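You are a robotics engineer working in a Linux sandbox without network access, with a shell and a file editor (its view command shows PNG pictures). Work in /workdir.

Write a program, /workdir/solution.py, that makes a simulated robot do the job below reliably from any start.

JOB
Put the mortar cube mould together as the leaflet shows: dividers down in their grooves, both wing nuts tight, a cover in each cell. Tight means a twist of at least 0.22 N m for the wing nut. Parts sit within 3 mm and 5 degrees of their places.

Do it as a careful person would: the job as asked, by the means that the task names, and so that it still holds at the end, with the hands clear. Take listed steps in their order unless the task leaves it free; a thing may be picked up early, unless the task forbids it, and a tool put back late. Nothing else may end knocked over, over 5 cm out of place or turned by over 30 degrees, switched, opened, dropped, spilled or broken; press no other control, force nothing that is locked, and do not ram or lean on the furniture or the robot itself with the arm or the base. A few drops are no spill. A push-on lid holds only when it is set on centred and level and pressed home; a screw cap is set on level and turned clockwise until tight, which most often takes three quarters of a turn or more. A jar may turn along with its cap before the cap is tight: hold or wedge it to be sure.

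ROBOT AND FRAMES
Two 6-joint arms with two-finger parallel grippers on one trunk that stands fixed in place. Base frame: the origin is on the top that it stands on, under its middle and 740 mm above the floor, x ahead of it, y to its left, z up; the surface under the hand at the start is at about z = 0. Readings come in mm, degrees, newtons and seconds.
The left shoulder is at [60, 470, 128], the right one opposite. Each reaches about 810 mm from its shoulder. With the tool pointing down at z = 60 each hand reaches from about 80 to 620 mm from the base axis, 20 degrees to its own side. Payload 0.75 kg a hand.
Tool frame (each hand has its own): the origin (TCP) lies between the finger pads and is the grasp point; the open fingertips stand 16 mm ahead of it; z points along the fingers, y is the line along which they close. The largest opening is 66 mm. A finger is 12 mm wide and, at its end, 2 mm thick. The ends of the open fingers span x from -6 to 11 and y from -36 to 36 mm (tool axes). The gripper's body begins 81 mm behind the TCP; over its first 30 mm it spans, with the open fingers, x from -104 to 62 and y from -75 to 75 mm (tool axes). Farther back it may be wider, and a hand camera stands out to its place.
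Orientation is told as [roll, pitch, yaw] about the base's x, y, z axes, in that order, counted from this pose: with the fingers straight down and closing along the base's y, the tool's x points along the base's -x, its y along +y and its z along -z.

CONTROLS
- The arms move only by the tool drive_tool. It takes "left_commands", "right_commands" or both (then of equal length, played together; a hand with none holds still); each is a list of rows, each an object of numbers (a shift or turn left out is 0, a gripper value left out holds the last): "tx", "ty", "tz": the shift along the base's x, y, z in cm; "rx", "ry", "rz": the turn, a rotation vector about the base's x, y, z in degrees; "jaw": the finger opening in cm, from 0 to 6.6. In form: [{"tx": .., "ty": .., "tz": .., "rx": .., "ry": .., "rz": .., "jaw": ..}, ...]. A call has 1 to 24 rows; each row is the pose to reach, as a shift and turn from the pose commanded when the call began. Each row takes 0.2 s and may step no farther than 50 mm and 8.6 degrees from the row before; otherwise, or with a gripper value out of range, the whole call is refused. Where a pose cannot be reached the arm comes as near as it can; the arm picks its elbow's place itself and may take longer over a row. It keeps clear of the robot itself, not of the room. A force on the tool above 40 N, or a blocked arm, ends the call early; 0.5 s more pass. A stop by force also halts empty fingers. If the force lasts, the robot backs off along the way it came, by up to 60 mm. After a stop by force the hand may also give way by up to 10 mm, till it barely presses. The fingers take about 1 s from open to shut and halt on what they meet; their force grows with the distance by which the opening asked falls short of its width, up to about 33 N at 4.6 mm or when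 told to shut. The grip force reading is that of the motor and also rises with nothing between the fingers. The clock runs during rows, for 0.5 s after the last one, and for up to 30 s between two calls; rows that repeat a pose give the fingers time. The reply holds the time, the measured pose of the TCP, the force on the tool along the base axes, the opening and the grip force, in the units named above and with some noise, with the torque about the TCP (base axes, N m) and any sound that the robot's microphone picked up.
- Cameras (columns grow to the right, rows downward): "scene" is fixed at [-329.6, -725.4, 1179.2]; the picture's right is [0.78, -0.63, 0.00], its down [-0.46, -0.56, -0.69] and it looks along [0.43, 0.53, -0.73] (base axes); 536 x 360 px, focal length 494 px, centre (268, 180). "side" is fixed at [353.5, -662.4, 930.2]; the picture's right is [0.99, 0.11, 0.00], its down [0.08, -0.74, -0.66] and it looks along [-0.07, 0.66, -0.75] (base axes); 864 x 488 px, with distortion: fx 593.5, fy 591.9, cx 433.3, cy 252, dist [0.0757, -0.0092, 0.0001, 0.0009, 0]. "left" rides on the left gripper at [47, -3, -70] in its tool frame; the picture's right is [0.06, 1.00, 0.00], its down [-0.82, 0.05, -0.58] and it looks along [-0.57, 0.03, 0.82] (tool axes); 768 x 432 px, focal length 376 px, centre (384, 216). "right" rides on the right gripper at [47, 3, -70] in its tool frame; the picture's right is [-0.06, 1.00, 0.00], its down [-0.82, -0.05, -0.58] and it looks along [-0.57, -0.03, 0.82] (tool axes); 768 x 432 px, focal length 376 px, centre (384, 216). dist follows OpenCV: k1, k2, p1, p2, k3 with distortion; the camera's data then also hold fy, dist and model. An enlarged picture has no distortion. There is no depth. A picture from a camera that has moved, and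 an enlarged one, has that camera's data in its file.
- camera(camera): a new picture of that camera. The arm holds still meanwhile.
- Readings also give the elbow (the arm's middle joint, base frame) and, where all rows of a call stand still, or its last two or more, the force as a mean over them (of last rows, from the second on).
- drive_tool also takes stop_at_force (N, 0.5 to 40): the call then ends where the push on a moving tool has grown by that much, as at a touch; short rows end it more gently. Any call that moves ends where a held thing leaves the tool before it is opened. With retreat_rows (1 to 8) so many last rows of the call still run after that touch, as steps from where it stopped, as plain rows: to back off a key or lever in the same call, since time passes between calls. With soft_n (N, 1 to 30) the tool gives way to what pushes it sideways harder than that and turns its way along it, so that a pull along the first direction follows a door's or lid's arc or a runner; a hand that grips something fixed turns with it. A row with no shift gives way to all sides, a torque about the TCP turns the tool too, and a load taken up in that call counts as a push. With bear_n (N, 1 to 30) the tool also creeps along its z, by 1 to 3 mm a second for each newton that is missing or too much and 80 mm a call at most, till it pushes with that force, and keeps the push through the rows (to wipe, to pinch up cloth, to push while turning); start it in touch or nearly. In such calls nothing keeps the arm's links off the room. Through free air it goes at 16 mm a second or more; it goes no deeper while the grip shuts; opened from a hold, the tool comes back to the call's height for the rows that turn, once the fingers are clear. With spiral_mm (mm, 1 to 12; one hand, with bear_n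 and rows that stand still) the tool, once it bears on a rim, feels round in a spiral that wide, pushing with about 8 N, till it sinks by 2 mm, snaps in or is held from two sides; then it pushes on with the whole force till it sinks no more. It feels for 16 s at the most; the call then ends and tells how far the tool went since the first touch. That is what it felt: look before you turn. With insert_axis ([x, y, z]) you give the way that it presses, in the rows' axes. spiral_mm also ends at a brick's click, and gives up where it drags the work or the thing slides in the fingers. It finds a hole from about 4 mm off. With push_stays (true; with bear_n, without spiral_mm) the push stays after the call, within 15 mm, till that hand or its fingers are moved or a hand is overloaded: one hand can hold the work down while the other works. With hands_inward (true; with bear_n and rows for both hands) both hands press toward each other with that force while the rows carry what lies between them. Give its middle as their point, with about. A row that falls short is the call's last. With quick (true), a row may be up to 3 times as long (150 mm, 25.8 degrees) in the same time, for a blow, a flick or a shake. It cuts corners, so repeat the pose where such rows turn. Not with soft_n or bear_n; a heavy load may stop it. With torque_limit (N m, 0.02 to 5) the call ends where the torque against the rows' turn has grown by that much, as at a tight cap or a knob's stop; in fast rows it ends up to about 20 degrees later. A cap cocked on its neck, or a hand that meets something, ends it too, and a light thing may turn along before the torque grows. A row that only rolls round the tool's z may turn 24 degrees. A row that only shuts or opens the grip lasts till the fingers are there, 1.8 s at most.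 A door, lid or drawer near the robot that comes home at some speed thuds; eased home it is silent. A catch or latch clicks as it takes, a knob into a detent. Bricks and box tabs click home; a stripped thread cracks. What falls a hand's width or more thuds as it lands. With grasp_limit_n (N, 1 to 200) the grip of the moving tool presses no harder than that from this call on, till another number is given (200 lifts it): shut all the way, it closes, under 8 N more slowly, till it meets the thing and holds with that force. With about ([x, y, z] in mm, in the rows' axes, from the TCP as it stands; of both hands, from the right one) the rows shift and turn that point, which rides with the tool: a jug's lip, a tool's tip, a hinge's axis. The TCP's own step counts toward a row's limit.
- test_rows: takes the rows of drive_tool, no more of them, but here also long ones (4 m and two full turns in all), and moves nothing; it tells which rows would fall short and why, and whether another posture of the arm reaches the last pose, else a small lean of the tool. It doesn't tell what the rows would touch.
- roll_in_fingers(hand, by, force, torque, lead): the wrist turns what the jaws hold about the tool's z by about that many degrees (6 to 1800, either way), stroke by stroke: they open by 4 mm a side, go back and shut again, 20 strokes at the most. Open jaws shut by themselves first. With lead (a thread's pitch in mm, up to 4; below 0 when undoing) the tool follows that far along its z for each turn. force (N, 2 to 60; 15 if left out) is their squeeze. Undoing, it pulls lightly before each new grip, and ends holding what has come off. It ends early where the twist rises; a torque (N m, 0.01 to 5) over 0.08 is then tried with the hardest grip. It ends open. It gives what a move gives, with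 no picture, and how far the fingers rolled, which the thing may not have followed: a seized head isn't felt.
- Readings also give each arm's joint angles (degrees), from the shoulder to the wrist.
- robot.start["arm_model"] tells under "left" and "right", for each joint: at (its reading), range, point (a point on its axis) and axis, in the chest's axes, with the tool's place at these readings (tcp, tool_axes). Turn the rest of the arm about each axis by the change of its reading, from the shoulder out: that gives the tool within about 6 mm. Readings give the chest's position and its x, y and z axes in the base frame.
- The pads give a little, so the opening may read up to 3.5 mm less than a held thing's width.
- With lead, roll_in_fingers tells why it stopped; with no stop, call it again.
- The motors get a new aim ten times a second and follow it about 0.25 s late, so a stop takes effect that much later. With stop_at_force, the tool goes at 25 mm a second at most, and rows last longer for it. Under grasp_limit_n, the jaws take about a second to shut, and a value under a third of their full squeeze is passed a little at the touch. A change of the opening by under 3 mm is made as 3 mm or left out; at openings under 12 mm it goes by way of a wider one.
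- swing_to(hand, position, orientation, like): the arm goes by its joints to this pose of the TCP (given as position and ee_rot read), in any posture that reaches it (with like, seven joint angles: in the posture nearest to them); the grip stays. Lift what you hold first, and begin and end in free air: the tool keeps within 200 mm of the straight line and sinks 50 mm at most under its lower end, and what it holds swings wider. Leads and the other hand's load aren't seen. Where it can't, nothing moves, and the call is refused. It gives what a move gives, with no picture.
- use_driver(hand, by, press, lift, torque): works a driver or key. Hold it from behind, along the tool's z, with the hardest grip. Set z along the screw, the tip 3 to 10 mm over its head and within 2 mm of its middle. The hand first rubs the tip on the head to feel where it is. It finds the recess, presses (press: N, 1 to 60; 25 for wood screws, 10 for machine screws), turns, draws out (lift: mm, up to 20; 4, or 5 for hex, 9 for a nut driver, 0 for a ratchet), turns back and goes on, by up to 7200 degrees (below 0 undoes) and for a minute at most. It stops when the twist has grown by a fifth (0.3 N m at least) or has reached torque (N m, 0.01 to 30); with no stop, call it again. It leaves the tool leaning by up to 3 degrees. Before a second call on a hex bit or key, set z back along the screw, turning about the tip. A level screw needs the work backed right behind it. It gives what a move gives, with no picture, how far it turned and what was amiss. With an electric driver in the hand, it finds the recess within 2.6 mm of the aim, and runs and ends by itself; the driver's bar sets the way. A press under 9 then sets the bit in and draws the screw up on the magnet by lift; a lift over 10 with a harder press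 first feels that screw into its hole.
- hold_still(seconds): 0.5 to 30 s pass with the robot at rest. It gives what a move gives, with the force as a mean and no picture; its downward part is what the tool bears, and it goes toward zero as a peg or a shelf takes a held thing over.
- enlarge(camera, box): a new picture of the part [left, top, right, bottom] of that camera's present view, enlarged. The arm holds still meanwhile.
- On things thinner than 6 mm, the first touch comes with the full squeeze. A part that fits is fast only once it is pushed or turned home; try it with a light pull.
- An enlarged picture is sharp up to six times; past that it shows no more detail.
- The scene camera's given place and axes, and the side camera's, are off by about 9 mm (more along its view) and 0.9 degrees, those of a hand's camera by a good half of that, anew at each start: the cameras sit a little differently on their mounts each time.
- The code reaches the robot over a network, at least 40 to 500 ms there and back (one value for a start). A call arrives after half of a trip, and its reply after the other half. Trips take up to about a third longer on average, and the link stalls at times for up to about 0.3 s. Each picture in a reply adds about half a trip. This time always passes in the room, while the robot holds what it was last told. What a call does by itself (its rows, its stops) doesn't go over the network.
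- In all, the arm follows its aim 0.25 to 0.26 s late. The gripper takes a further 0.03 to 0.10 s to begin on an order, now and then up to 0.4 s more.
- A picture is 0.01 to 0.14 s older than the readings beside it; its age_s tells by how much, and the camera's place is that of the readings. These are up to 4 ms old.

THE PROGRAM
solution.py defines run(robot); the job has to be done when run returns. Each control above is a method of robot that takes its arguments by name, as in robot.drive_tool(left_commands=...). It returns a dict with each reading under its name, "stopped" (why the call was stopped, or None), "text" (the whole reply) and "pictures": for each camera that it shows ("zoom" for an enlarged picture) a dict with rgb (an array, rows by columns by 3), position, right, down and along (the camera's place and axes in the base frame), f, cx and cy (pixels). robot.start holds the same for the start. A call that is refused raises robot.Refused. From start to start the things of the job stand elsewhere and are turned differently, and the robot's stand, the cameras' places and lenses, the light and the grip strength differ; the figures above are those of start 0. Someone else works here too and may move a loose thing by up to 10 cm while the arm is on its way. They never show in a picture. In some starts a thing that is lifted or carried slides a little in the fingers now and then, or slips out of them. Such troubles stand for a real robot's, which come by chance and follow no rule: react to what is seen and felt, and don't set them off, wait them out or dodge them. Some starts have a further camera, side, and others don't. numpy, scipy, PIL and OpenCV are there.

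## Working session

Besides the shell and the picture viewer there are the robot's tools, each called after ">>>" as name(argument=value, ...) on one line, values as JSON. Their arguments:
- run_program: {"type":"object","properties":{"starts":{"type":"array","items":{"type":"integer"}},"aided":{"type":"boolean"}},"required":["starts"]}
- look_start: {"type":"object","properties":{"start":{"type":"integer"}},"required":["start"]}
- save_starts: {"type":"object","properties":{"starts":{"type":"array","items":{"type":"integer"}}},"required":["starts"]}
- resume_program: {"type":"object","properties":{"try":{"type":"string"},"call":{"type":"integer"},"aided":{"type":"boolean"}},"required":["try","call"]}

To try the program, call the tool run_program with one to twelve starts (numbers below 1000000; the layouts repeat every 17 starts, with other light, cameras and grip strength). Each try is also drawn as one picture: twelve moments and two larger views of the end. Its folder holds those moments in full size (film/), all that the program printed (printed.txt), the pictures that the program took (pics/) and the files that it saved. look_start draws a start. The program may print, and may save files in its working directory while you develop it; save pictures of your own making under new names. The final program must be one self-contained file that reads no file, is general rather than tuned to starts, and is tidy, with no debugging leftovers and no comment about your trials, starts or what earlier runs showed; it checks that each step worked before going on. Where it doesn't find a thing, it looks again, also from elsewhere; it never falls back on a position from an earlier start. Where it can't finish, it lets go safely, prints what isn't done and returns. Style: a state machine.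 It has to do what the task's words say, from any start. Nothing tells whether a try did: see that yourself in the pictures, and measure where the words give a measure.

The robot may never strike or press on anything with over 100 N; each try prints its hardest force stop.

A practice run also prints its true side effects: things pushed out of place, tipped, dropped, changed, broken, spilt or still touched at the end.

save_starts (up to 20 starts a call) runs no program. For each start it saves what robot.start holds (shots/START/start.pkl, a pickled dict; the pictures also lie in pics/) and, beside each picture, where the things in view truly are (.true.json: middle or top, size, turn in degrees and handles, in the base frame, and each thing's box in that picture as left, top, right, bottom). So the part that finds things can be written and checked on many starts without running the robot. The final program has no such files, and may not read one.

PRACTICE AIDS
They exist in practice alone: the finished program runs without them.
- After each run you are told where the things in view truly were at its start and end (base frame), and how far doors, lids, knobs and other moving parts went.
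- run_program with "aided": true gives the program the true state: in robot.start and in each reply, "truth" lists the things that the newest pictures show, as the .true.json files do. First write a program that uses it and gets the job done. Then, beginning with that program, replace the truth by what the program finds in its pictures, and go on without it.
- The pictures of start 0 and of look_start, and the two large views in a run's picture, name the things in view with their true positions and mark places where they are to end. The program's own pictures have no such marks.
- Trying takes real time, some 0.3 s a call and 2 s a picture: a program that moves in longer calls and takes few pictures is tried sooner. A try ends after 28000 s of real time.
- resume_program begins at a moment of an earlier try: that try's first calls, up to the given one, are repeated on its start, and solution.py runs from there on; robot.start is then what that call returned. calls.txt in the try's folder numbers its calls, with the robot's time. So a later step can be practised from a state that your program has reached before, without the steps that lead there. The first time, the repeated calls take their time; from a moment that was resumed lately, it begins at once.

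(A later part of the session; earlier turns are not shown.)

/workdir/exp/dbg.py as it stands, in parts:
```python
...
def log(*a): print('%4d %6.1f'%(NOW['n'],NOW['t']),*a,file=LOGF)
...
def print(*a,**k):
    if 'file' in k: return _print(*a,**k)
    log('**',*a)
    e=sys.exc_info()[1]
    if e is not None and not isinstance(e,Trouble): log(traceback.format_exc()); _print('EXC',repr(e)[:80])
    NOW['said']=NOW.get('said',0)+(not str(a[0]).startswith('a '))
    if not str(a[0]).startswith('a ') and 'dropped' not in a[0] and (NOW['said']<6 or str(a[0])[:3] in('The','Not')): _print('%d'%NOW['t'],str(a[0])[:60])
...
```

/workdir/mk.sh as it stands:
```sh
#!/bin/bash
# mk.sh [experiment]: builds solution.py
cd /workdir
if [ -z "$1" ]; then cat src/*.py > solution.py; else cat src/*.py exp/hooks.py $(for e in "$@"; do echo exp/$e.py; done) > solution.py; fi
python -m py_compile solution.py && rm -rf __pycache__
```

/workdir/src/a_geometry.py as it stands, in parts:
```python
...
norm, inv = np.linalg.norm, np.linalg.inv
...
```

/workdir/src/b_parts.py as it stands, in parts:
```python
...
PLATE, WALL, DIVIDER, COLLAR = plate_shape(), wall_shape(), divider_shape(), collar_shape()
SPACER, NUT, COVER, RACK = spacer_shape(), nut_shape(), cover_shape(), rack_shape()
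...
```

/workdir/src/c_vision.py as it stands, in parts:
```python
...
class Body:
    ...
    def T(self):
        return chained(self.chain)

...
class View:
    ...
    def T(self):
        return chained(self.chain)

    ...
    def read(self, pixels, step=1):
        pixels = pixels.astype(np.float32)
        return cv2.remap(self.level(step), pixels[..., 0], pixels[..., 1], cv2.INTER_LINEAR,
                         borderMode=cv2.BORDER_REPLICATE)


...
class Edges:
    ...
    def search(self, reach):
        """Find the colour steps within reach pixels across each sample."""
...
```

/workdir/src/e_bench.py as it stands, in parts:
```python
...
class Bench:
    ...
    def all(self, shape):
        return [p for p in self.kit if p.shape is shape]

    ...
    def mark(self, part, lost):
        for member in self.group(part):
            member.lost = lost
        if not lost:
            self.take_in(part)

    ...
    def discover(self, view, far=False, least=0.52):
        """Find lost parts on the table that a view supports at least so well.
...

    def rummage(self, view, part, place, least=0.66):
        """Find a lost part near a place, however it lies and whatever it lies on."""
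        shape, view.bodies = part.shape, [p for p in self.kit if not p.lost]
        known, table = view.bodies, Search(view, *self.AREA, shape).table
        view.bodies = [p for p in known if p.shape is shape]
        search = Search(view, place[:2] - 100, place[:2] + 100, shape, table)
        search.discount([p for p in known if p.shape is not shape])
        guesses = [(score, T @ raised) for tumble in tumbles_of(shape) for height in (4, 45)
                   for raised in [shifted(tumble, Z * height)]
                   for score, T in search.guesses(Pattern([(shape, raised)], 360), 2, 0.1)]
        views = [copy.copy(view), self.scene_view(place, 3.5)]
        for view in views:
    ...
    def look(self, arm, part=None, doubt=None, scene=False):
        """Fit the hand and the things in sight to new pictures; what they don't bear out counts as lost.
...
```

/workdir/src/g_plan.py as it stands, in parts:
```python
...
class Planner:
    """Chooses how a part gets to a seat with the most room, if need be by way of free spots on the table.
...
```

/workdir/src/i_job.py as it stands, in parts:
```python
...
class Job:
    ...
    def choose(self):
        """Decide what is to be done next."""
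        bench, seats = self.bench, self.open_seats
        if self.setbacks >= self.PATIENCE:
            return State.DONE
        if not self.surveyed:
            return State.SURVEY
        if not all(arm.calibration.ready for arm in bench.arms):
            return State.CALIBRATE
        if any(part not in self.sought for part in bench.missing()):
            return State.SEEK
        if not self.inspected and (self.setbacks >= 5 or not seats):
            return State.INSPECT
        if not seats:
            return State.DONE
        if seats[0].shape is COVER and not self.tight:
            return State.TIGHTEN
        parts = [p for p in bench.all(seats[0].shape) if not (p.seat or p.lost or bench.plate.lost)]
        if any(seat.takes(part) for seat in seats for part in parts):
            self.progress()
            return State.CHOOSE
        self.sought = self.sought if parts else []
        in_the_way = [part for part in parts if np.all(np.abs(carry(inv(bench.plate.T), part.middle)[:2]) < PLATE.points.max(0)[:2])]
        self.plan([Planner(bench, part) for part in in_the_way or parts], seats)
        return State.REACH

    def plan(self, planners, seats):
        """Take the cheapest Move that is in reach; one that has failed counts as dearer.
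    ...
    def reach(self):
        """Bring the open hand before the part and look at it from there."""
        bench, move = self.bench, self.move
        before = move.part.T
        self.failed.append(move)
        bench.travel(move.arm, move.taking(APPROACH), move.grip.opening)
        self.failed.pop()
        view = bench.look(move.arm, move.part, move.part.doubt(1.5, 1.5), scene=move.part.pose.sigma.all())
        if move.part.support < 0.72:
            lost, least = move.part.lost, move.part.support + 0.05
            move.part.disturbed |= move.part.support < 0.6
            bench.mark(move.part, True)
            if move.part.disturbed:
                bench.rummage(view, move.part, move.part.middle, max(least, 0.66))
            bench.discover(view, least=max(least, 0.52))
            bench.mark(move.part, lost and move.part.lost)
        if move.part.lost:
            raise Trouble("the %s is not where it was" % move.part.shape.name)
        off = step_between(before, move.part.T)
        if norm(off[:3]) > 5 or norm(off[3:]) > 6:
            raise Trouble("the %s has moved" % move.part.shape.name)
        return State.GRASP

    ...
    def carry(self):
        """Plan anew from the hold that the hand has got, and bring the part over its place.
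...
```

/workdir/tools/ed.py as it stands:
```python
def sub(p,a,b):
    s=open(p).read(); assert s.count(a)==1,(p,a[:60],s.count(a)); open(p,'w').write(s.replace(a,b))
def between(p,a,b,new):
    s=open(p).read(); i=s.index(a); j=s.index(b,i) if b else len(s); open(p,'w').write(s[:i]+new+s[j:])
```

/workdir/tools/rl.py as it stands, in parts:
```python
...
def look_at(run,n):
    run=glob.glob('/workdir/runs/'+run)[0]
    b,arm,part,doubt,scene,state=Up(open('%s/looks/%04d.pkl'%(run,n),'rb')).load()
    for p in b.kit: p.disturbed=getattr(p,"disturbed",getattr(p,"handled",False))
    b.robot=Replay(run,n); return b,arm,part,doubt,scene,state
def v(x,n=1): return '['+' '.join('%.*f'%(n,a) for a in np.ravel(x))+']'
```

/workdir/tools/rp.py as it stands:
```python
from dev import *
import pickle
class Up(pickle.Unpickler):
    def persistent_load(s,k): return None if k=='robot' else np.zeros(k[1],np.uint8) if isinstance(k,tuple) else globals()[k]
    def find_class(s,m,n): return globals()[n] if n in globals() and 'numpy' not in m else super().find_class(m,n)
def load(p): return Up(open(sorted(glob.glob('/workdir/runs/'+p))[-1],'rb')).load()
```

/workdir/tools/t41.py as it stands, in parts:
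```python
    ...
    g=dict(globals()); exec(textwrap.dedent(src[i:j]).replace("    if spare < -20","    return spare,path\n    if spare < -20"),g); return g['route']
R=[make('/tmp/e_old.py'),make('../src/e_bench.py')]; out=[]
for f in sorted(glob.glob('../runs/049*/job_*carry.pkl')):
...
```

```bash
cd /workdir; cat src/c_vision_find.py; cat tools/t46.py; cat tools/rl.py
```

```text
# ---------------------------------------------------------------- finding things in a picture


class Pattern:
    """The level upper edges of a thing at rest, with a spot of its paint inside each.

    Its members are shapes with their poses; it looks the same after a turn by period degrees.
    """

    MARKS = 70

    def __init__(self, members, period):
        self.members, marks = members, []
        for shape, T in members:
            s = shape.samples @ T[:3, :3].T
            s[:, 0] += T[:3, 3]
            for face in (0, 1):
                upper = s[(s[:, 2 + face, 2] > 0.4) & (np.abs(s[:, 1, 2]) < 0.4)]
                hidden = [np.any([other.hides(carry(inv(W), upper[:, 0] + Z), carry(inv(W), 5000 * (Z + side)))
                                  for other, W in members], 0) for side in (0 * Z, X, -X, Y, -Y)]
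                upper = upper[np.sum(hidden, 0) + hidden[0] < 2]
                marks += [(p, np.degrees(np.arctan2(t[1], t[0])), p + 2.5 * inward, shape.paint)
                          for p, t, inward in upper[:, [0, 1, 4 + face]]]
        self.marks = [marks[k] for k in np.linspace(0, len(marks) - 1, self.MARKS).astype(int)]
        self.radius = max(norm(mark[0][:2]) for mark in self.marks)
        self.yaws = np.linspace(0, period, int(np.radians(period) * self.radius / 4) + 1, endpoint=False)


class Search:
    """Slides patterns over one view, which it lays flat at the height of each edge."""

    CELL, WAYS, UNSEEN = 2.0, 12, 30
    # From and to, relative to the table's colour: the logarithms of brightness, red by blue, and red by green.
    TOPS = {"grey": ((0.2, 9), (-0.45, -0.12), (-9, 9)), "dark": ((-9, 0.15), (-0.42, -0.14), (-9, 9)),
            "blue": ((-9, 9), (-9, -0.48), (-9, 9)), "orange": ((-9, 9), (0.4, 9), (0.24, 9)),
            "brass": ((-9, 9), (0.2, 9), (-9, 0.22)), "wood": ((-9, 9), (0.12, 0.55), (-9, 0.22)),
            "white": ((0.4, 9), (-0.4, 0.05), (-9, 9))}

    def __init__(self, view, low, high, largest, table=None):
        """The search is for shapes up to the largest, between the corners low and high, on a table of this colour."""
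        self.view, self.low, self.border = copy.copy(view), np.array(low, float), int(largest.radius / self.CELL) + 12
        self.view.screens = []
        self.size = ((np.array(high) - low) / self.CELL).astype(int) + 1
        self.filled, self.layers = np.zeros(view.size[::-1], np.uint8), {}
        for body in view.bodies + view.screens:
            self.cover(body)
        self.table = self.commonest_colour() if table is None else table

    def commonest_colour(self):
        colour, seen = (layer[self.border:-self.border, self.border:-self.border] for layer in self.flattened(0))
        return np.median(np.log(colour[seen] + 3), 0) if seen.any() else np.zeros(3)

    def cover(self, body):
        """Note in each pixel up to what height a known body hides things."""
        self.view.screens.append(body)
        for solid in body.shape.solids:
            points = carry(body.T, solid.skin(60))
            pixels, depth = self.view.project(points)
            if np.sum(depth > 10) > 2:
                outline, top = cv2.convexHull(pixels[depth > 10].astype(np.int32)), min(points[:, 2].max() + 10, 255)
                self.filled = np.maximum(self.filled, cv2.fillConvexPoly(0 * self.filled, outline, int(top)))
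        self.layers = {}

    def discount(self, bodies):
        """Count those edges of known bodies that the picture confirms as unseen: they speak for nothing else."""
        self.view.bodies = bodies
        for edges in Fit([self.view], [], 1, 2).edges:
            for pixel in edges.pixels[edges.matches() > 0.5].round():
                cv2.circle(self.filled, tuple(map(int, pixel)), 1, 255, -1)

    def flattened(self, height):
        """The picture as a map of the level at this height, and where that map tells something."""
        view = self.view
        level = np.c_[X * self.CELL, Y * self.CELL, [*(self.low - self.border * self.CELL), height]]
        level[:, 2] -= view.T[:3, 3]
        H = np.c_[X * view.f, Y * view.f, [*view.centre, 1]] @ view.T[:3, :3].T @ level
        size = tuple(map(int, self.size + 2 * self.border))
        colour, free = (cv2.warpPerspective(image, H, size, flags=cv2.INTER_LINEAR | cv2.WARP_INVERSE_MAP)
                        for image in (view.level(1), np.uint8(255) * (self.filled <= min(height, 254))))
        ahead = H[2, 0] * np.arange(size[0]) + H[2, 1] * np.arange(size[1])[:, None] + H[2, 2] > 20
        return colour, cv2.erode(np.uint8(ahead & (free > 200)), np.ones((3, 3))) > 0

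    def layer(self, height, kind):
        """From 0 to 100, over a level: an edge that runs in the way with this number, or this paint."""
        height = 2 * round(height / 2)
        if height not in self.layers:
            colour, seen = self.flattened(height)
            dx, dy = (cv2.Sobel(np.sqrt(colour + 10), -1, *way, scale=0.25) for way in ((1, 0), (0, 1)))
            xx, xy, yy = (np.einsum("ijk,ijk->ij", a, b) for a, b in ((dx, dx), (dx, dy), (dy, dy)))
            r, g, b = np.moveaxis(np.log(colour + 3) - np.float32(self.table), 2, 0)
            self.layers[height] = dict(seen=seen, slopes=(xx, xy, yy), tints=((r + g + b) / 3, r - b, r - g))
        layers = self.layers[height]
        if kind not in layers:
            if kind in self.TOPS:
                like = np.prod([np.clip(np.minimum(tint - low, high - tint) / 0.1 + 0.5, 0, 1)
                                for tint, (low, high) in zip(layers["tints"], self.TOPS[kind])], 0)
            else:
                (xx, xy, yy), (c, s) = layers["slopes"], map(float, spin(Z, kind * 180 / self.WAYS)[:2, 0])
                across = (s * s * xx - 2 * s * c * xy + c * c * yy) / (xx + yy + 1e-6)
                like = np.square(np.square(np.square(across))) * (xx + yy) / (xx + yy + 0.3)
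            like = cv2.dilate(np.uint8(100 * like * layers["seen"]), np.ones((3, 3)))
            layers[kind] = np.maximum(like, np.uint8(self.UNSEEN) * ~layers["seen"]).astype(np.uint16)
        return layers[kind]

    def scores(self, pattern, yaw):
        """For every place: how well the edges agree, times how well the paint does."""
        R, (width, height) = spin(Z, yaw), self.size
        sums = np.zeros((2, height, width), np.uint16)
        for point, way, spot, paint in pattern.marks:
            for total, p, kind in zip(sums, (point, spot), (round((way + yaw) / 180 * self.WAYS) % self.WAYS, paint)):
                column, row = np.round((R @ p)[:2] / self.CELL).astype(int) + self.border
                total += self.layer(p[2], kind)[row:row + height, column:column + width]
        return cv2.blur(np.float32(sums[0]) * sums[1], (3, 3)) / (100 * pattern.MARKS) ** 2

    def guesses(self, pattern, count, least=0.35):
        """The best few poses of a pattern, with their scores."""
        peaks, chosen = [], []
        for yaw in pattern.yaws:
            scores = self.scores(pattern, yaw)
            for _ in range(4):
                _, score, _, place = cv2.minMaxLoc(scores)
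                peaks.append((score, yaw, self.low + self.CELL * np.array(place)))
                cv2.circle(scores, place, 10, 0, -1)
        for score, yaw, place in sorted(peaks, key=lambda peak: -peak[0]):
            if score > least and all(norm(place - p) > 20 or abs(wrap(yaw - a)) > 25 for _, a, p in chosen):
                chosen.append((score, yaw, place))
        return [(score, flat(*place, yaw)) for score, yaw, place in chosen[:count]]

    def finds(self, pattern, count, least):
        """Those guesses that all the edges of the thing bear out, with the weight of their evidence."""
        finds = []
        for score, T in self.guesses(pattern, count):
            pose = Pose(T, flatly(2.5, 130 / pattern.radius * (len(pattern.yaws) > 1)))
            self.view.bodies = [Body(shape, pose, W) for shape, W in pattern.members]
            fit = Fit([self.view], [pose])
            support, length = fit.support()
            if support > least and score * support ** 2 > 0.2 and fit.weakest(self.view.bodies) > 0.4:
                finds.append(((support - 0.5) * length, pose.T))
        return finds
# t46.py run:n ... : shows the hand view and scene view with the best rummage trial
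from rl import *
from common import sheet
ims=[]
for a in sys.argv[1:]:
    run,n=a.split(':'); n=int(n); d=glob.glob('/workdir/runs/'+run)[0]
    m=[m for l in open(d+'/log.txt') if (m:=re.match(r'\s*(\d+)\s+\S+\s+rummage (.*?) \[(.*?)\]',l)) and int(m[1])>n][0]; name,place=m[2],np.array(m[3].split(),float)
    b,arm,part,doubt,scene,state=look_at(run,n); p=part if part and part.shape.name==name else [p for p in b.kit if p.lost and p.shape.name==name][0]
    view=b.look(arm,part,doubt,scene); b.mark(p,True)
    _f=Fit.__init__; R=[]
    def f(self,views,poses,*a,**k):
        B=views[0].bodies[0] if poses else None; _f(self,views,poses,*a,**k)
        if poses: R.append((self,views,B,self.support(),self.weakest([B]),len(R)))
    Fit.__init__=f; Fit.random=np.random.default_rng(0); b.rummage(view,p,place); Fit.__init__=_f; print(a,state,p.shape.name,'from',v(place,0),'lost',p.lost,v(p.middle),v(p.T[2,:3],2))
    R.sort(key=lambda r:-(r[3][0]-.5)*r[3][1])
    for fit,views,B,s,w,k in R[:2]: print('  #%d'%k,v(B.middle,0),v(B.T[2,:3],2),v([*s,w],2),[(q.shape.name,round(float(g),1)) for q,g in b.gaps(B) if g<5])
    fit,views,B=R[0][:3]
    for x in views:
        im=draw(fit,x)[...,::-1]; c=x.project(B.middle)[0]; h,w=im.shape[:2]; u,t=int(np.clip(c[0],190,w-190)),int(np.clip(c[1],130,h-130)); ims.append(im[t-130:t+130,u-190:u+190])
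cv2.imwrite('../view/a.png',sheet(ims,4))
from rp import *
import json,os,re
def picture(run,n):
    calls=[int(l.split()[0]) for l in open(run+'/calls.txt') if l.split()[3] in('camera','enlarge')]
    f=sorted((f for f in glob.glob(run+'/pics/*.json') if '/000_' not in f),key=lambda f:int(f.split('/')[-1].split('_')[0]))[calls.index(n)]; p=json.load(open(f)); p['rgb']=cv2.imread(f[:-4]+'png')[...,::-1].copy(); return f.split('_')[-1][:-5],p
class Replay:
    def __init__(s,run,n): s.run,s.n=run,n
    def camera(s,**k):
        s.n+=1; name,p=picture(s.run,s.n); return {'pictures':{name:p}}
    enlarge=camera
def look_at(run,n):
    run=glob.glob('/workdir/runs/'+run)[0]
    b,arm,part,doubt,scene,state=Up(open('%s/looks/%04d.pkl'%(run,n),'rb')).load()
    for p in b.kit: p.disturbed=getattr(p,"disturbed",getattr(p,"handled",False))
    b.robot=Replay(run,n); return b,arm,part,doubt,scene,state
def v(x,n=1): return '['+' '.join('%.*f'%(n,a) for a in np.ravel(x))+']'
```

```bash
cd /workdir; cat tools/t45.py; cat tools/cmp.py; ls /tmp/rum_* 2>/dev/null; cat exp/drop.py; cat exp/nuts.py; cat exp/hooks.py; cat exp/dbg.py
```

```text
# rummage regression: t45.py tag half [filter]
from rl import *
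ev=[]
for d in sorted(glob.glob('/workdir/runs/05[0-9]*')+glob.glob('/workdir/runs/0[6-9]*')):
    if not os.path.exists(d+'/log.txt') or not os.path.exists(d+'/looks') or 'resum' in d: continue
    L=[l for l in open(d+'/log.txt') if '  rummage' in l][:4]; looks=sorted(int(f[:4]) for f in os.listdir(d+'/looks') if f.endswith('pkl'))
    for l in L:
        m=re.match(r'\s*(\d+)\s+\S+\s+rummage (.*?) \[(.*?)\] (none|\[.*?\])',l); n=int(m[1])
        ev.append((os.path.basename(d),max(k for k in looks if k<n),m[2],np.array(m[3].split(),float),m[4]))
if len(sys.argv)>3: ev=[e for e in ev if re.search(sys.argv[3],e[0]+e[2])]
out=open('/tmp/rum_%s_%s.txt'%(sys.argv[1],sys.argv[2]),'w',buffering=1)
for run,n,name,place,was in ev[int(sys.argv[2])::2]:
    try:
        b,arm,part,doubt,scene,state=look_at(run,n)
        p=part if part and part.shape.name==name else [p for p in b.kit if p.lost and p.shape.name==name][0]
        view=b.look(arm,part,doubt,scene); b.mark(p,True); t0=time.time(); Fit.random=np.random.default_rng(0); b.rummage(view,p,place)
        print(run,n,name,'was',was,'now','none' if p.lost else v(p.middle,0)+v(p.T[2,:3],1),'%.0fs'%(time.time()-t0),file=out)
    except Exception as e: print(run,n,name,'ERR',repr(e)[:50],file=out)
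import sys,glob,re,numpy as np
def rd(t):
    D={}
    for f in glob.glob('/tmp/rum_%s_*.txt'%t):
        for l in open(f):
            if ' now ' in l: D[l.split(' was')[0]]=l.split(' now ')[1].strip()
    return D
A,B=rd(sys.argv[1]),rd(sys.argv[2]); same=0
for k in sorted(B):
    a,b=A.get(k,'none'),B[k]; p=[np.array(re.findall(r'-?\d+',x.split(']')[0]),float) if x[0]=='[' else None for x in (a,b)]
    if (p[0] is None and p[1] is None) or (p[0] is not None and p[1] is not None and np.linalg.norm(p[0]-p[1])<3): same+=1
    else: print(k,'|',a,'|',b)
print(same,'same')
/tmp/rum_a_0.txt
/tmp/rum_a_1.txt
/tmp/rum_b_0.txt
/tmp/rum_b_1.txt
# deliberate drops in mid-carry, to practise the recovery; each part of DROPS falls once
START=int(os.getcwd().split('start')[-1]); RNG=np.random.default_rng(START); DROPS=[]; DROPPED=[]
_follow2=Arm.follow
def follow2(self,path,*a,**k):
    if NOW['state']=='carry' and self.held and self.held.shape in DROPS and self.held not in DROPPED and len(path)>4:
        s=self.held.shape; DROPPED.append(self.held); n=min(int(RNG.integers(5,15)),len(path)-1); _follow2(self,path[:n],*a,**k)
        log('DROP',s.name,v(self.held.middle,0)); _print('%d DROP %s'%(NOW['t'],s.name))
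        self.grip(min(self.gap+22,66)); self.wait(); self.grip(0); raise Trouble('dropped')
    _follow2(self,path,*a,**k)
Arm.follow=follow2
DROPS[:]=[NUT]
import pickle, time
np.set_printoptions(precision=2,suppress=True,linewidth=200)
KIND={'mould plate':PLATE,'mould wall':WALL,'divider':DIVIDER,'filling collar':COLLAR,'spacer':SPACER,'wing nut':NUT,'cell cover':COVER,'slotted block':RACK}
def draw(fit,view,k=1):
    im=(255*(view.rgb/255.)**0.75).astype(np.uint8); im=cv2.resize(im,None,fx=k,fy=k,interpolation=cv2.INTER_CUBIC)
    for e in fit.edges:
        if e.view is view:
            p=view.project(carry(e.body.T,e.local))[0]
            for (u,v),m in zip(p,e.matches()): cv2.circle(im,(int((u+.5)*k*16-8),int((v+.5)*k*16-8)),14,(0,255,0) if m>.4 else (255,0,0),-1,cv2.LINE_AA,4)
    return im
def true_T(t):
    x,y,z=t['centre']
    if t['name']=='wing nut' and t['tilt']>45: return flat(x,y,t['yaw'],z)@frame(R=turn(X*90))@frame((0,0,-12))
    return flat(x,y,t['yaw'],t['foot_top_z'][0])
#HOOKS
COUNT=[0]; LOG=[]; CAMS={}
def snap(tag,fit,views=None):
    for v in views or {id(e.view):e.view for e in fit.edges}.values():
        COUNT[0]+=1; cv2.imwrite('%03d_%s.jpg'%(COUNT[0],tag),draw(fit,v)[...,::-1])
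def raw(robot,cam,tag,box=None):
    r=robot.enlarge(camera=cam,box=[float(b) for b in box]) if box is not None else robot.camera(camera=cam)
    p=list(r['pictures'].values())[0]; COUNT[0]+=1; cv2.imwrite('%03d_%s.jpg'%(COUNT[0],tag),(255*(p['rgb'][...,::-1]/255.)**.75).astype(np.uint8)); return p
def peek(robot,P,tag,k=6,cam='side'):
    c=CAMS.get(cam) or CAMS.setdefault(cam,robot.camera(camera=cam)['pictures'][cam]); d=np.array(P)-c['position']; z=d@c['along']; h,w=c['rgb'].shape[:2]
    u=np.clip(c['cx']+c['f']*(d@c['right'])/z,w/k/2,w-w/k/2); v=np.clip(c['cy']+c['f']*(d@c['down'])/z,h/k/2,h-h/k/2)
    return raw(robot,cam,tag,[u-w/k/2,v-h/k/2,u+w/k/2,v+h/k/2])
def from_truth(b,robot):
    for t in robot.start['truth']:
        if t['name'] in KIND:
            s=KIND[t['name']]; b.parts.append(Part(s,true_T(t),flatly(.5,.5),np.eye(4)))
    D=b.all(DIVIDER)
    if not b.all(RACK) and len(D)==4:
        c=np.mean([d.T[:3,3] for d in D],0); b.parts.append(Part(RACK,flat(c[0],c[1],yaw_of(D[0].T)),flatly(.5,.5)))
    b.fixtures+=[Body(LEAFLET,flat(540,100,0)),Body(block_shape((150,-1000,0),(560,-322,60)),np.eye(4)),Body(block_shape((-120,max(590,max(carry(p.T,p.shape.points)[:,1].max() for p in b.parts)+15),0),(900,900,900)),np.eye(4))]
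def calibrate(b,arms=None):
    plate=b.all(PLATE)[0].T[:3,3]
    for arm in arms or b.arms:
        f=b.find_camera(arm); print(arm.name,'mount',step_between(arm.mount.prior,arm.mount.T),arm.mount.doubt,np.array(f.support()))
        side=np.array([330,380,0.]) if arm.side>0 else np.array([350,-200,0.])
        for point,roll,dist,tilt in ((side,0,330,0),((plate+side)/2,-50,330,0),(plate,0,300,0),(plate,70,280,20),(side,140,280,0),(plate,-70,260,20),(side,-130,260,0)):
            T=b.gaze(arm,point,roll,dist,tilt)
            if arm.room(arm.joints(T))<0: print('skip'); continue
            b.travel(arm,T); t=time.time(); before=arm.T; f=b.look(arm,rounds=4)
            print(arm.name,'miss',step_between(T,before),'fix',step_between(before,arm.T),np.array(f.support()),'%.1fs'%(time.time()-t))
        b.park(arm)
SHAPES={s.name:s for s in KIND.values()}
def state(b):
    return dict(arms=[(a.calibration.errors,a.calibration.spread,a.calibration.sightings,a.mount.T,a.aim,a.jaw) for a in b.arms],over=b.overhead.T,
      parts=[(p.shape.name,p.T,p.rest,p.fitted) for p in b.parts])
def restore(b,s):
    for a,(e,sp,si,m,aim,jaw) in zip(b.arms,s['arms']):
        a.calibration.errors,a.calibration.spread,a.calibration.sightings=e,sp,si; a.mount.T=m; a.aim=aim; a.jaw=jaw; a.hand.T=a.T
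    b.overhead.T=s['over']
    for n,T,rest,fitted in s['parts']:
        b.parts.append(Part(SHAPES[n],T,flatly(.5,.5),rest)); b.parts[-1].fitted=fitted
    pl=b.all(PLATE)[0]
    for p in b.parts:
        if p.fitted: p.put(p.T,(.3,.3),pl.pose)
def keep(view):
    LOG.append(dict(pic=dict(rgb=view.rgb,f=view.f,cx=view.centre[0]+.5,cy=view.centre[1]+.5),T=view.T,bodies=[(x.shape.name,x.T) for x in view.bodies],screens=[(x.shape.name,x.T) for x in view.screens]))
import sys, traceback, os
LOGF=open('log.txt','w',buffering=1); NOW=dict(t=0,n=0,truth=None,fit=None,state='x')
def log(*a): print('%4d %6.1f'%(NOW['n'],NOW['t']),*a,file=LOGF)
_print=print
def print(*a,**k):
    if 'file' in k: return _print(*a,**k)
    log('**',*a)
    e=sys.exc_info()[1]
    if e is not None and not isinstance(e,Trouble): log(traceback.format_exc()); _print('EXC',repr(e)[:80])
    NOW['said']=NOW.get('said',0)+(not str(a[0]).startswith('a '))
    if not str(a[0]).startswith('a ') and 'dropped' not in a[0] and (NOW['said']<6 or str(a[0])[:3] in('The','Not')): _print('%d'%NOW['t'],str(a[0])[:60])
def v(x,n=1): return '['+' '.join('%.*f'%(n,a) for a in np.ravel(x))+']'
class Spy:
    def __init__(s,r): s.r=r; s.Refused=r.Refused; s.start=r.start
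    def __getattr__(s,name):
        def f(**k):
            NOW['n']+=1
            r=getattr(s.r,name)(**k); NOW['t']=r.get('time_s',NOW['t'])
            if r.get('truth'): NOW['truth']=r['truth']
            if r['stopped']: log('STOP',name,r['stopped'])
            if name=='test_rows' and 'short' in r['text']: log('   test',r['text'][:200])
            extra=[l for l in r['text'].split('\n') if not re.match(r'(left_|right_|chest|time_s|left joints|right joints)',l)]
            extra=[l for l in extra if not l.startswith('stop')]
            if name in('drive_tool','hold_still') and extra: log('   text',extra)
            return r
        return f
_fit=Fit.__init__
def fit_init(self,*a,**k):
    _fit(self,*a,**k); NOW['fit']=self; NOW['fits']=NOW.get('fits',0)+1
Fit.__init__=fit_init
def true_of(part):
    c=carry(part.T,part.shape.middle); L=[t for t in NOW['truth'] or () if KIND.get(t['name']) is part.shape]
    if not L: return ''
    t=min(L,key=lambda t:norm(c-t['centre'])); return 'truth %s yaw %s tilt %s (me %s %.0f)'%(t['centre'],t.get('yaw'),t.get('tilt'),v(c,0),yaw_of(part.T))
_look=Bench.look
def look(self,arm,part=None,doubt=None,scene=False):
    h=arm.T; was=part.pose.T if part else None; NOW['fits']=0; lost={p:p.lost for p in self.kit}; t0=time.process_time()
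    os.makedirs('looks',exist_ok=True); NOW['small']=True; dump((self,arm,part,doubt,scene,NOW['state']),None,'looks/%04d.pkl'%NOW['n']); NOW['small']=False; n0=NOW['n']
    view=_look(self,arm,part,doubt,scene); f=NOW['fit']; fits=NOW['fits']; pickle.dump(NOW['truth'],open('looks/%04d.tru'%n0,'wb'))
    views=[view]+[x for x in {id(e.view):e.view for e in f.edges}.values() if x is not view]; f=Fit(views,[],1); NOW['fits']=fits
    snap(NOW['state'],f,views)
    s='  look#%d x%d %s hand %s sup %s %.1fs'%(COUNT[0],NOW['fits'],arm.name[0],v(step_between(h,arm.T)),v(f.support(),2),time.process_time()-t0)
    if part: s+=' | %s %s sup %s gap %.1f %s'%(part.shape.name,v(step_between(was,part.pose.T)),v([*f.support([part]),f.weakest([part])],2),arm.gap,true_of(part))
    log(s)
    for p in self.kit:
        if p.lost!=lost[p]: log('   LOST' if p.lost else '   BACK',p.shape.name,v(p.T[:3,3],0),v(f.support(self.group(p)),2))
    return view
Bench.look=look
_disc=Bench.discover
def discover(self,view,far=False,**k):
    m=self.missing(); t0=time.process_time(); _disc(self,view,far,**k)
    if m:
        log('  discover %.1fs'%(time.process_time()-t0),[(p.shape.name,v(p.T[:3,3],0)) for p in m if not p.lost],'missing',[p.shape.name for p in self.missing()],v(self.leaflet.T[:2,3],0) if far and self.leaflet else '')
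        if far: view.bodies=[p for p in self.kit if not p.lost]; snap('far',Fit([view],[],1),[view])
Bench.discover=discover
_al=Bench.align_scene
def align(self,views,free):
    T=self.overhead.T; _al(self,views,free); log('  scene',v(step_between(T,self.overhead.T),2),v(NOW['fit'].support(),2))
Bench.align_scene=align
_plan=Job.plan
def plan(self,*a):
    t0=time.process_time(); _plan(self,*a); m=self.move
    log('  plan %s %s at %s -> %s %s tilt %.0f/%.0f q3 %.0f/%.0f cost %.1f early %d %.1fs'%(m.part.shape.name,m.arm.name,v(m.part.T[:3,3],0),'seat' if m.seat.on else 'SPOT',v(m.place[:3,3],0),angle(m.taking()[:3,2],-Z),angle(m.setting(0)[:3,2],-Z),m.arm.joints(m.taking())[2],m.arm.joints(m.setting(0))[2],m.cost,m.early,time.process_time()-t0))
Job.plan=plan
_lower=Job.lower
def lower(self,aside):
    log('  entry',v(step_between(self.move.place,self.move.part.T))); r=_lower(self,aside); log('  lower',r,v(step_between(self.move.place,self.move.part.T)),'F',v(self.move.arm.force)); return r
Job.lower=lower
_slide=Arm.slide
def slide(self,T,*a,**k):
    q0,g=self.q,self.joints(T); _slide(self,T,*a,**k)
    if NOW['state']=='insert': log('     slide',v(-self.miss(T)[0]),'dq',v(g-q0,2),'err',v(self.q-g,2),'F',v(self.force,0),'' if k.get('free',True) else 'push')
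Arm.slide=slide
_takes=Seat.takes
def takes(self,part):
    T=part.T; r=_takes(self,part); log('  takes',r,min((step_between(P,T) for P in self.places()),key=lambda o:abs(o[5])).round(1)); return r
Seat.takes=takes
_roll=Wrench.roll
def roll(self,end):
    q=self.arm.q[5]; r=_roll(self,end); log('  roll %s tilt %.0f %.0f->%.0f of %.0f twist %.2f turned %.0f'%(self.arm.name[0],angle(self.axis,-Z),q,self.arm.q[5],end,self.arm.twist,self.turned),r); return r
Wrench.roll=roll
GLOBALS={id(x):k for k,x in list(globals().items()) if isinstance(x,Shape) or k=='UPRIGHT'}
class Pk(pickle.Pickler):
    def persistent_id(s,o):
        if isinstance(o,Spy): return 'robot'
        if NOW.get('small') and isinstance(o,np.ndarray) and o.size>100000: return ('img',o.shape)
        return GLOBALS.get(id(o))
class Up(pickle.Unpickler):
    def persistent_load(s,k): return NOW['robot'] if k=='robot' else globals()[k]
    def find_class(s,m,n): return globals()[n] if n in globals() and 'numpy' not in m else super().find_class(m,n)
import types
def dump(job,name,path=None):
    mod=sys.modules.setdefault(Job.__module__,types.ModuleType(Job.__module__))
    for k,x in list(globals().items()):
        if isinstance(x,type) and x.__module__==Job.__module__ and getattr(mod,k,None) is not x: setattr(mod,k,x)
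    Pk(open(path or 'job_%04d_%s.pkl'%(NOW['n'],name),'wb')).dump(job)
def wrap_state(name):
    old=getattr(Job,name)
    def f(self):
        NOW['state']=name
        if name in('choose','carry','insert') and not(name=='choose' and self.open_seats and self.open_seats[0].shape is COVER and not self.tight and NOW['n']%4):
            try: dump(self,name)
            except Exception as e: log('dump failed',repr(e))
        if name!='choose': log(name.upper())
        if UNTIL and UNTIL(self): return State.DONE
        return old(self)
    setattr(Job,name,f)
UNTIL=RESUME=None
for s_ in State:
    if s_ is not State.DONE: wrap_state(s_.name.lower())
_follow=Arm.follow
def follow(self,path,*a,**k):
    q=self.q
    try: _follow(self,path,*a,**k)
    except Trouble:
        log('   from',v(q),'to',v(path[-1]),'rows',len(path),'row4',v(path[min(3,len(path)-1)]),'now',v(self.q),'F',v(self.force)); raise
Arm.follow=follow
def run(robot):
    NOW['robot']=robot=Spy(robot)
    try:
        if not RESUME: return Job(robot).run()
        job=Up(open(RESUME,'rb')).load(); name=RESUME[:-4].split('_')[-1]; NOW['n']=int(RESUME.split('_')[-2])
        job.survey=lambda: (job.__dict__.pop('survey'),State[name.upper()])[1]
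        job.run()
    except Exception: log(traceback.format_exc()); raise
_route=Bench.route
def route(self,arm,goal,jaw=None):
    q=arm.q
    try: _route(self,arm,goal,jaw)
    finally:
        if np.abs(arm.q-goal).max()>2.5: log('   route from',v(q),'goal',v(goal),'now',v(arm.q),'F',v(arm.force))
Bench.route=route
_rum=Bench.rummage
def rummage(self,view,part,place,*a):
    t0=time.process_time(); _rum(self,view,part,place,*a); log('  rummage',part.shape.name,v(place,0),'none' if part.lost else '%s up %s yaw %.0f free %s'%(v(part.middle,0),v(part.T[2,:3],2),yaw_of(part.T),part.pose.sigma.all()),'%.0fs'%(time.process_time()-t0),true_of(part))
Bench.rummage=rummage
```

```bash
cd /workdir; cat > tools/unused.py <<'E'
import ast,sys,collections,glob
src=''.join(open(f).read() for f in sorted(glob.glob('/workdir/src/*.py')))
t=ast.parse(src); loads=collections.Counter(); defs=[]
for n in ast.walk(t):
    if isinstance(n,ast.Name):
        if isinstance(n.ctx,ast.Load): loads[n.id]+=1
        else: defs.append((n.id,n.lineno))
    elif isinstance(n,ast.Attribute):
        if isinstance(n.ctx,ast.Load): loads[n.attr]+=1
        else: defs.append((n.attr,n.lineno))
    elif isinstance(n,(ast.FunctionDef,ast.ClassDef)): defs.append((n.name,n.lineno))
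    elif isinstance(n,(ast.Import,ast.ImportFrom)): defs+=[((a.asname or a.name).split('.')[0],n.lineno) for a in n.names]
print('never loaded:',sorted({d for d,l in defs if not loads[d]}))
for f in ast.walk(t):
    if isinstance(f,ast.FunctionDef):
        used={n.id for n in ast.walk(f) if isinstance(n,ast.Name) and isinstance(n.ctx,ast.Load)}
        st={n.id for n in ast.walk(f) if isinstance(n,ast.Name) and not isinstance(n.ctx,ast.Load)}|{a.arg for a in f.args.args}
        u=st-used-{'_','self','cls'}
        if u: print(f.name,f.lineno,u)
E
python tools/unused.py
```

```text
never loaded: ['_', '__init__', '__len__', 'calibrate', 'check', 'choose', 'grasp', 'inspect', 'recover', 'release', 'seek', 'set_down', 'survey', 'tighten']
scores 867 {'total'}
```

```bash
cd /workdir/tools; grep -n "rummage\|discover\|SEEK\|\*\*" ../runs/066_start239*/log.txt | sed -n 1,60p | cut -c1-190 | tail -32; cat t48.py
```

```text
330: 480  789.0 ** a spacer is in place
347: 511  863.7   rummage spacer [189 11 10] none 3s 
348: 511  863.7   discover 0.4s [] missing ['spacer'] 
372: 545  916.6 ** a spacer is in place
386: 568  987.9 ** carry: dropped
388: 571  992.2 SEEK
390: 575  996.5   rummage wing nut [214 -27 103] [241 -73 5] up [-0.40 0.91 0.10] yaw -152 free True 9s 
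404: 594 1064.5 ** carry: dropped
406: 597 1069.1 SEEK
408: 601 1073.2   rummage wing nut [192 125 68] [291 220 65] up [0.94 0.35 -0.03] yaw 106 free True 9s 
417: 607 1114.4   rummage wing nut [291 220 65] [305 197 90] up [0.96 -0.21 -0.19] yaw -141 free True 10s 
418: 607 1114.4 ** reach: the wing nut has moved
428: 616 1162.5   rummage wing nut [305 197 90] [357 235 48] up [0.93 -0.09 -0.36] yaw -98 free True 11s 
429: 616 1162.5 ** reach: the wing nut has moved
435: 618 1180.8 ** choose: no way is found to take a wing nut to its place
437: 620 1212.2 SEEK
439: 624 1217.7   rummage wing nut [357 235 48] none 10s 
440: 624 1217.7   discover 1.8s [] missing ['wing nut'] 
442: 628 1236.3   rummage wing nut [357 235 48] none 10s 
443: 628 1236.3   discover 1.5s [] missing ['wing nut'] 
445: 634 1259.0   rummage wing nut [357 235 48] none 11s 
446: 634 1259.0   discover 1.9s [('wing nut', '[209 111 14]')] missing [] 
459: 648 1313.5 ** reach: the wing nut has moved
502: 706 1420.1 ** a wing nut is in place
543: 773 1600.2 ** a wing nut is in place
611:1009 2216.6 ** a wing nut is tight after 5.3 turns
616:1029 2261.3 ** a wing nut is tight after 5.1 turns
621:1046 2298.8 ** a wing nut is tight after 5.4 turns
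657:1086 2360.1 ** a cover is in place
688:1123 2417.8 ** a cover is in place
721:1167 2486.1 ** a cover is in place
729:1177 2507.5 ** The mould is together.
from rl import *
for a in sys.argv[1:]:
    run,n=a.split(':'); d=glob.glob('/workdir/runs/'+run)[0]; L=open(d+'/log.txt').read().split('\n')
    k=[int(l.split()[0]) for l in L if 'look#%s '%n in l][0]; k=max(c for f in os.listdir(d+'/looks') if (c:=int(f[:4]))<k)
    b,arm,part,doubt,scene,state=look_at(run,k)
    for p in b.kit: p.disturbed=getattr(p,'handled',False)
    view=b.look(arm,part,doubt,scene); s=part.support; part.disturbed=True; b.mark(part,True); was=part.middle
    try: b.rummage(view,part,part.middle,max(s+.05,.66))
    except Exception as e:
        b.scene_view=lambda *a: copy.copy(view); b.rummage(view,part,part.middle,max(s+.05,.66))
    r=not part.lost; b.discover(view,least=max(s+.05,.52))
    print(a,'sup %.2f'%s,v(was),'rummage',r,'lost',part.lost,v(part.middle),v(part.T[2,:3],2))
```

```bash
cd /workdir/tools; cat > t49.py <<'E'
# discover before rummage, over all the logged rummages in SEEK
from rl import *
ev=[]
for d in sorted(glob.glob('/workdir/runs/05[0-9]*')+glob.glob('/workdir/runs/0[6-9]*')):
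    if not os.path.exists(d+'/log.txt') or not os.path.exists(d+'/looks') or 'resum' in d: continue
    L=[l for l in open(d+'/log.txt') if '  rummage' in l][:4]; looks=sorted(int(f[:4]) for f in os.listdir(d+'/looks') if f.endswith('pkl'))
    for l in L:
        m=re.match(r'\s*(\d+)\s+\S+\s+rummage (.*?) \[(.*?)\] (none|\[.*?\])',l); n=int(m[1])
        ev.append((os.path.basename(d),max(k for k in looks if k<n),m[2],np.array(m[3].split(),float),m[4]))
if len(sys.argv)>2: ev=[e for e in ev if re.search(sys.argv[2],e[0]+e[2])]
for run,n,name,place,was in ev[int(sys.argv[1])::2]:
    try:
        b,arm,part,doubt,scene,state=look_at(run,n)
        if state!='seek': continue
        p=part if part and part.shape.name==name else [p for p in b.kit if p.lost and p.shape.name==name][0]
        view=b.look(arm,part,doubt,scene); b.mark(p,True); r='none'
        for least in (.85,.8,.75,.7,.6):
            b.discover(view,least=least)
            if not p.lost: r='%.2f %s%s'%(least,v(p.middle,0),v(p.T[2,:3],1)); break
        print(run,n,name,'was',was,'now',r,flush=True)
    except Exception as e: print(run,n,name,'ERR',repr(e)[:50])
E
export OMP_NUM_THREADS=1; (timeout 560 python t49.py 0 > /tmp/d0.txt 2>&1 &) ; timeout 560 python t49.py 1 > /tmp/d1.txt 2>&1; sleep 10; cat /tmp/d0.txt /tmp/d1.txt | sort | sed 's/_start/ /' | grep -v 'was none now none' | cut -c1-110
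```

```text
050 171 113 wall was [373 105 21] now none
050 171 552 spacer was none now 0.85 [425 -215 11][0.0 1.0 0.0]
050 171 715 wing nut was [300 -103 12] now 0.85 [300 -103 12][0.0 0.0 1.0]
050 171 779 wing nut was [366 -37 35] now none
051 170 468 spacer was [211 -16 16] now none
051 170 794 wing nut was [193 18 8] now 0.85 [193 17 8][0.0 0.9 -0.5]
051 172 662 wing nut was [243 139 9] now 0.85 [243 139 9][0.3 1.0 0.0]
051 173 104 wall was [311 209 22] now none
051 175 111 wall was [485 163 7] now 0.75 [485 162 7][0.0 1.0 0.0]
051 175 469 collar was [419 -65 10] now 0.70 [419 -65 10][0.0 0.0 1.0]
051 177 414 collar was [205 -13 11] now 0.70 [205 -13 10][0.0 0.0 1.0]
051 178 114 wall was [436 320 7] now 0.85 [436 320 7][0.0 -1.0 0.0]
051 178 652 spacer was [273 245 24] now none
051 181 429 collar was [271 26 46] now none
051 184 136 wall ERR FileNotFoundError(2, 'No such file or directory')
051 184 143 wall ERR FileNotFoundError(2, 'No such file or directory')
051 184 151 wall ERR FileNotFoundError(2, 'No such file or directory')
056 187 102 wall was [523 294 7] now 0.85 [523 294 7][0.0 -1.0 0.0]
056 187 130 wall was [447 104 7] now 0.80 [447 104 7][0.0 1.0 0.0]
057 192 608 wing nut was [131 144 9] now 0.75 [130 144 9][0.3 1.0 0.0]
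061 198 199 divider was none now 0.85 [292 388 3][-1.0 -0.0 0.0]
061 205 112 wall was [413 107 39] now none
061 206 626 wing nut was [209 118 9] now 0.80 [209 118 9][0.3 1.0 0.0]
061 206 654 wing nut was [252 -28 12] now 0.85 [251 -29 12][0.0 0.0 1.0]
061 209 514 wing nut was [251 -9 4] now 0.70 [250 -10 8][0.0 0.9 -0.5]
062 211 107 wall was [360 238 16] now none
062 213 127 wall was [383 217 12] now 0.70 [384 216 7][0.0 1.0 0.0]
062 213 284 divider was none now 0.85 [369 275 3][1.0 0.0 0.0]
062 213 315 divider was [321 276 14] now none
062 215 104 wall was [353 114 39] now none
062 215 208 divider was none now 0.85 [322 397 3][1.0 0.0 0.0]
062 215 241 divider was [330 159 7] now none
062 217 106 wall was [361 81 28] now none
062 217 215 wall was [148 -76 49] now none
062 217 296 wall was [155 -61 25] now 0.85 [155 -62 25][0.0 0.0 1.0]
064 219 377 divider ERR IndexError('list index out of range')
065 222 396 collar was [413 -114 10] now 0.85 [413 -114 10][0.0 0.0 1.0]
065 222 419 collar was [426 -141 10] now 0.85 [426 -141 10][0.0 0.0 1.0]
065 224 642 wing nut was [185 23 12] now 0.85 [184 24 12][0.0 0.0 1.0]
066 232 709 wing nut was [206 -84 8] now 0.70 [205 -82 8][0.0 0.9 -0.5]
066 232 740 wing nut was [184 -27 9] now 0.75 [184 -26 9][0.3 1.0 0.0]
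066 233 696 wing nut was [503 -218 9] now 0.75 [503 -219 9][0.3 1.0 0.0]
066 233 791 wing nut was [458 50 9] now 0.80 [458 51 9][0.3 1.0 0.0]
066 234 612 wing nut was [196 81 12] now 0.85 [195 81 12][0.0 0.0 1.0]
066 234 685 wing nut was [406 -169 9] now 0.75 [406 -169 9][0.3 1.0 0.0]
066 235 530 wing nut was [430 158 12] now 0.80 [428 159 12][0.0 0.0 1.0]
066 235 598 wing nut was [161 -30 11] now none
066 236 572 wing nut was [214 -161 12] now 0.80 [214 -160 12][0.0 0.0 1.0]
066 236 637 wing nut was [200 -182 8] now 0.85 [200 -182 8][0.0 0.9 -0.5]
066 237 572 wing nut was [253 -4 8] now none
066 237 600 wing nut was [316 -6 34] now none
066 238 545 wing nut was none now 0.85 [417 -127 8][0.0 0.9 -0.5]
066 238 578 wing nut was [181 33 12] now 0.80 [181 32 12][0.0 0.0 1.0]
066 239 573 wing nut was [241 -73 5] now 0.80 [240 -75 9][0.3 -1.0 0.0]
066 239 599 wing nut was [291 220 65] now none
066 240 184 wall was [432 -36 7] now 0.80 [431 -36 7][0.0 -1.0 0.0]
066 240 635 wing nut was [226 145 8] now 0.85 [226 145 8][0.0 0.9 -0.5]
066 241 551 wing nut was [434 -80 6] now 0.85 [433 -81 9][0.3 -1.0 0.0]
066 241 584 wing nut was [497 59 9] now 0.80 [496 60 9][0.3 1.0 0.0]
066 241 612 wing nut was [495 68 12] now 0.80 [494 68 12][0.0 0.0 1.0]
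```

```bash
cd /workdir/tools; python - <<'E'
from ed import *
sub('../src/e_bench.py','''    def rummage(self, view, part, place, least=0.66):
        """Find a lost part near a place, however it lies and whatever it lies on."""
        shape, view.bodies = part.shape, [p for p in self.kit if not p.lost]
''','''    def rummage(self, view, part, place, least=0):
        """Find a lost part near a place, however it lies and whatever it lies on. Glints are easily taken for a nut."""
        shape, view.bodies = part.shape, [p for p in self.kit if not p.lost]
        least = max(least, 0.72 if shape is NUT else 0.66)
''')
sub('../src/i_job.py','move.part.middle, max(least, 0.66))','move.part.middle, least)')
sub('../src/i_job.py','''        in_the_way = [part for part in parts if np.all(np.abs(carry(inv(bench.plate.T), part.middle)[:2]) < PLATE.points.max(0)[:2])]
        self.plan([Planner(bench, part) for part in in_the_way or parts], seats)
''','''        on_plate = [p for p in parts if np.all(np.abs(carry(inv(bench.plate.T), p.middle)[:2]) < PLATE.points.max(0)[:2])]
        self.plan([Planner(bench, part) for part in on_plate or parts], seats)
''')
E
cat rp.py | head -20; cd ..; ./mk.sh dbg; cd tools; export OMP_NUM_THREADS=1; (timeout 570 python t45.py c 0 'wing nut' > /dev/null 2>&1 &) ; timeout 570 python t45.py c 1 'wing nut' >/dev/null 2>&1; sleep 5; cat /tmp/rum_c_*.txt | sort | sed 's/_start/ /' | cut -c1-100
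```

```text
from dev import *
import pickle
class Up(pickle.Unpickler):
    def persistent_load(s,k): return None if k=='robot' else np.zeros(k[1],np.uint8) if isinstance(k,tuple) else globals()[k]
    def find_class(s,m,n): return globals()[n] if n in globals() and 'numpy' not in m else super().find_class(m,n)
def load(p): return Up(open(sorted(glob.glob('/workdir/runs/'+p))[-1],'rb')).load()
050 171 715 wing nut was [300 -103 12] now [301 -103 12][0.0 0.0 1.0] 8s
050 171 779 wing nut was [366 -37 35] now [374 -23 19][0.3 -1.0 -0.0] 8s
051 170 794 wing nut was [193 18 8] now [193 18 8][0.0 0.9 -0.5] 8s
051 172 662 wing nut was [243 139 9] now [243 139 9][0.3 1.0 0.0] 9s
057 192 608 wing nut was [131 144 9] now [131 144 9][0.3 1.0 0.0] 8s
061 203 658 wing nut was [305 -184 9] now [305 -184 9][0.3 -1.0 0.0] 8s
061 206 626 wing nut was [209 118 9] now [209 118 9][0.3 1.0 0.0] 8s
061 206 654 wing nut was [252 -28 12] now [252 -28 12][0.0 0.0 1.0] 8s
061 209 514 wing nut was [251 -9 4] now none 8s
065 224 642 wing nut was [185 23 12] now [184 24 12][0.0 0.0 1.0] 8s
066 232 709 wing nut was [206 -84 8] now [206 -84 8][0.0 -0.9 -0.5] 8s
066 232 740 wing nut was [184 -27 9] now [184 -27 9][0.3 1.0 0.0] 9s
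066 233 696 wing nut was [503 -218 9] now [503 -219 9][0.3 1.0 0.0] 8s
066 233 791 wing nut was [458 50 9] now [458 51 9][0.3 1.0 0.0] 8s
066 234 612 wing nut was [196 81 12] now [196 81 12][0.0 0.0 1.0] 8s
066 234 685 wing nut was [406 -169 9] now [406 -169 9][0.3 1.0 0.0] 8s
066 235 530 wing nut was [430 158 12] now [430 158 12][0.0 0.0 1.0] 8s
066 235 598 wing nut was [161 -30 11] now [161 -30 11][-0.0 0.6 -0.8] 8s
066 236 572 wing nut was [214 -161 12] now [216 -158 5][0.1 -0.0 1.0] 7s
066 236 637 wing nut was [200 -182 8] now [200 -182 8][0.0 -0.9 -0.5] 7s
066 237 572 wing nut was [253 -4 8] now [254 -4 8][0.4 -0.9 0.2] 8s
066 237 600 wing nut was [316 -6 34] now none 8s
066 237 668 wing nut was [312 -14 11] now [312 -14 11][0.4 -0.9 0.2] 9s
066 238 545 wing nut was none now [417 -127 8][0.0 0.9 -0.5] 7s
066 238 578 wing nut was [181 33 12] now [181 33 12][0.0 0.0 1.0] 8s
066 239 573 wing nut was [241 -73 5] now [240 -74 8][0.4 -0.9 0.0] 7s
066 239 599 wing nut was [291 220 65] now none 8s
066 239 604 wing nut was [305 197 90] now none 9s
066 240 635 wing nut was [226 145 8] now [226 145 8][0.0 0.9 -0.5] 9s
066 240 660 wing nut was none now none 9s
066 240 664 wing nut was none now none 9s
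066 241 551 wing nut was [434 -80 6] now [432 -82 9][0.3 -1.0 0.0] 8s
066 241 584 wing nut was [497 59 9] now [497 59 9][0.3 1.0 0.0] 9s
066 241 612 wing nut was [495 68 12] now [495 68 12][0.0 0.0 1.0] 9s
```

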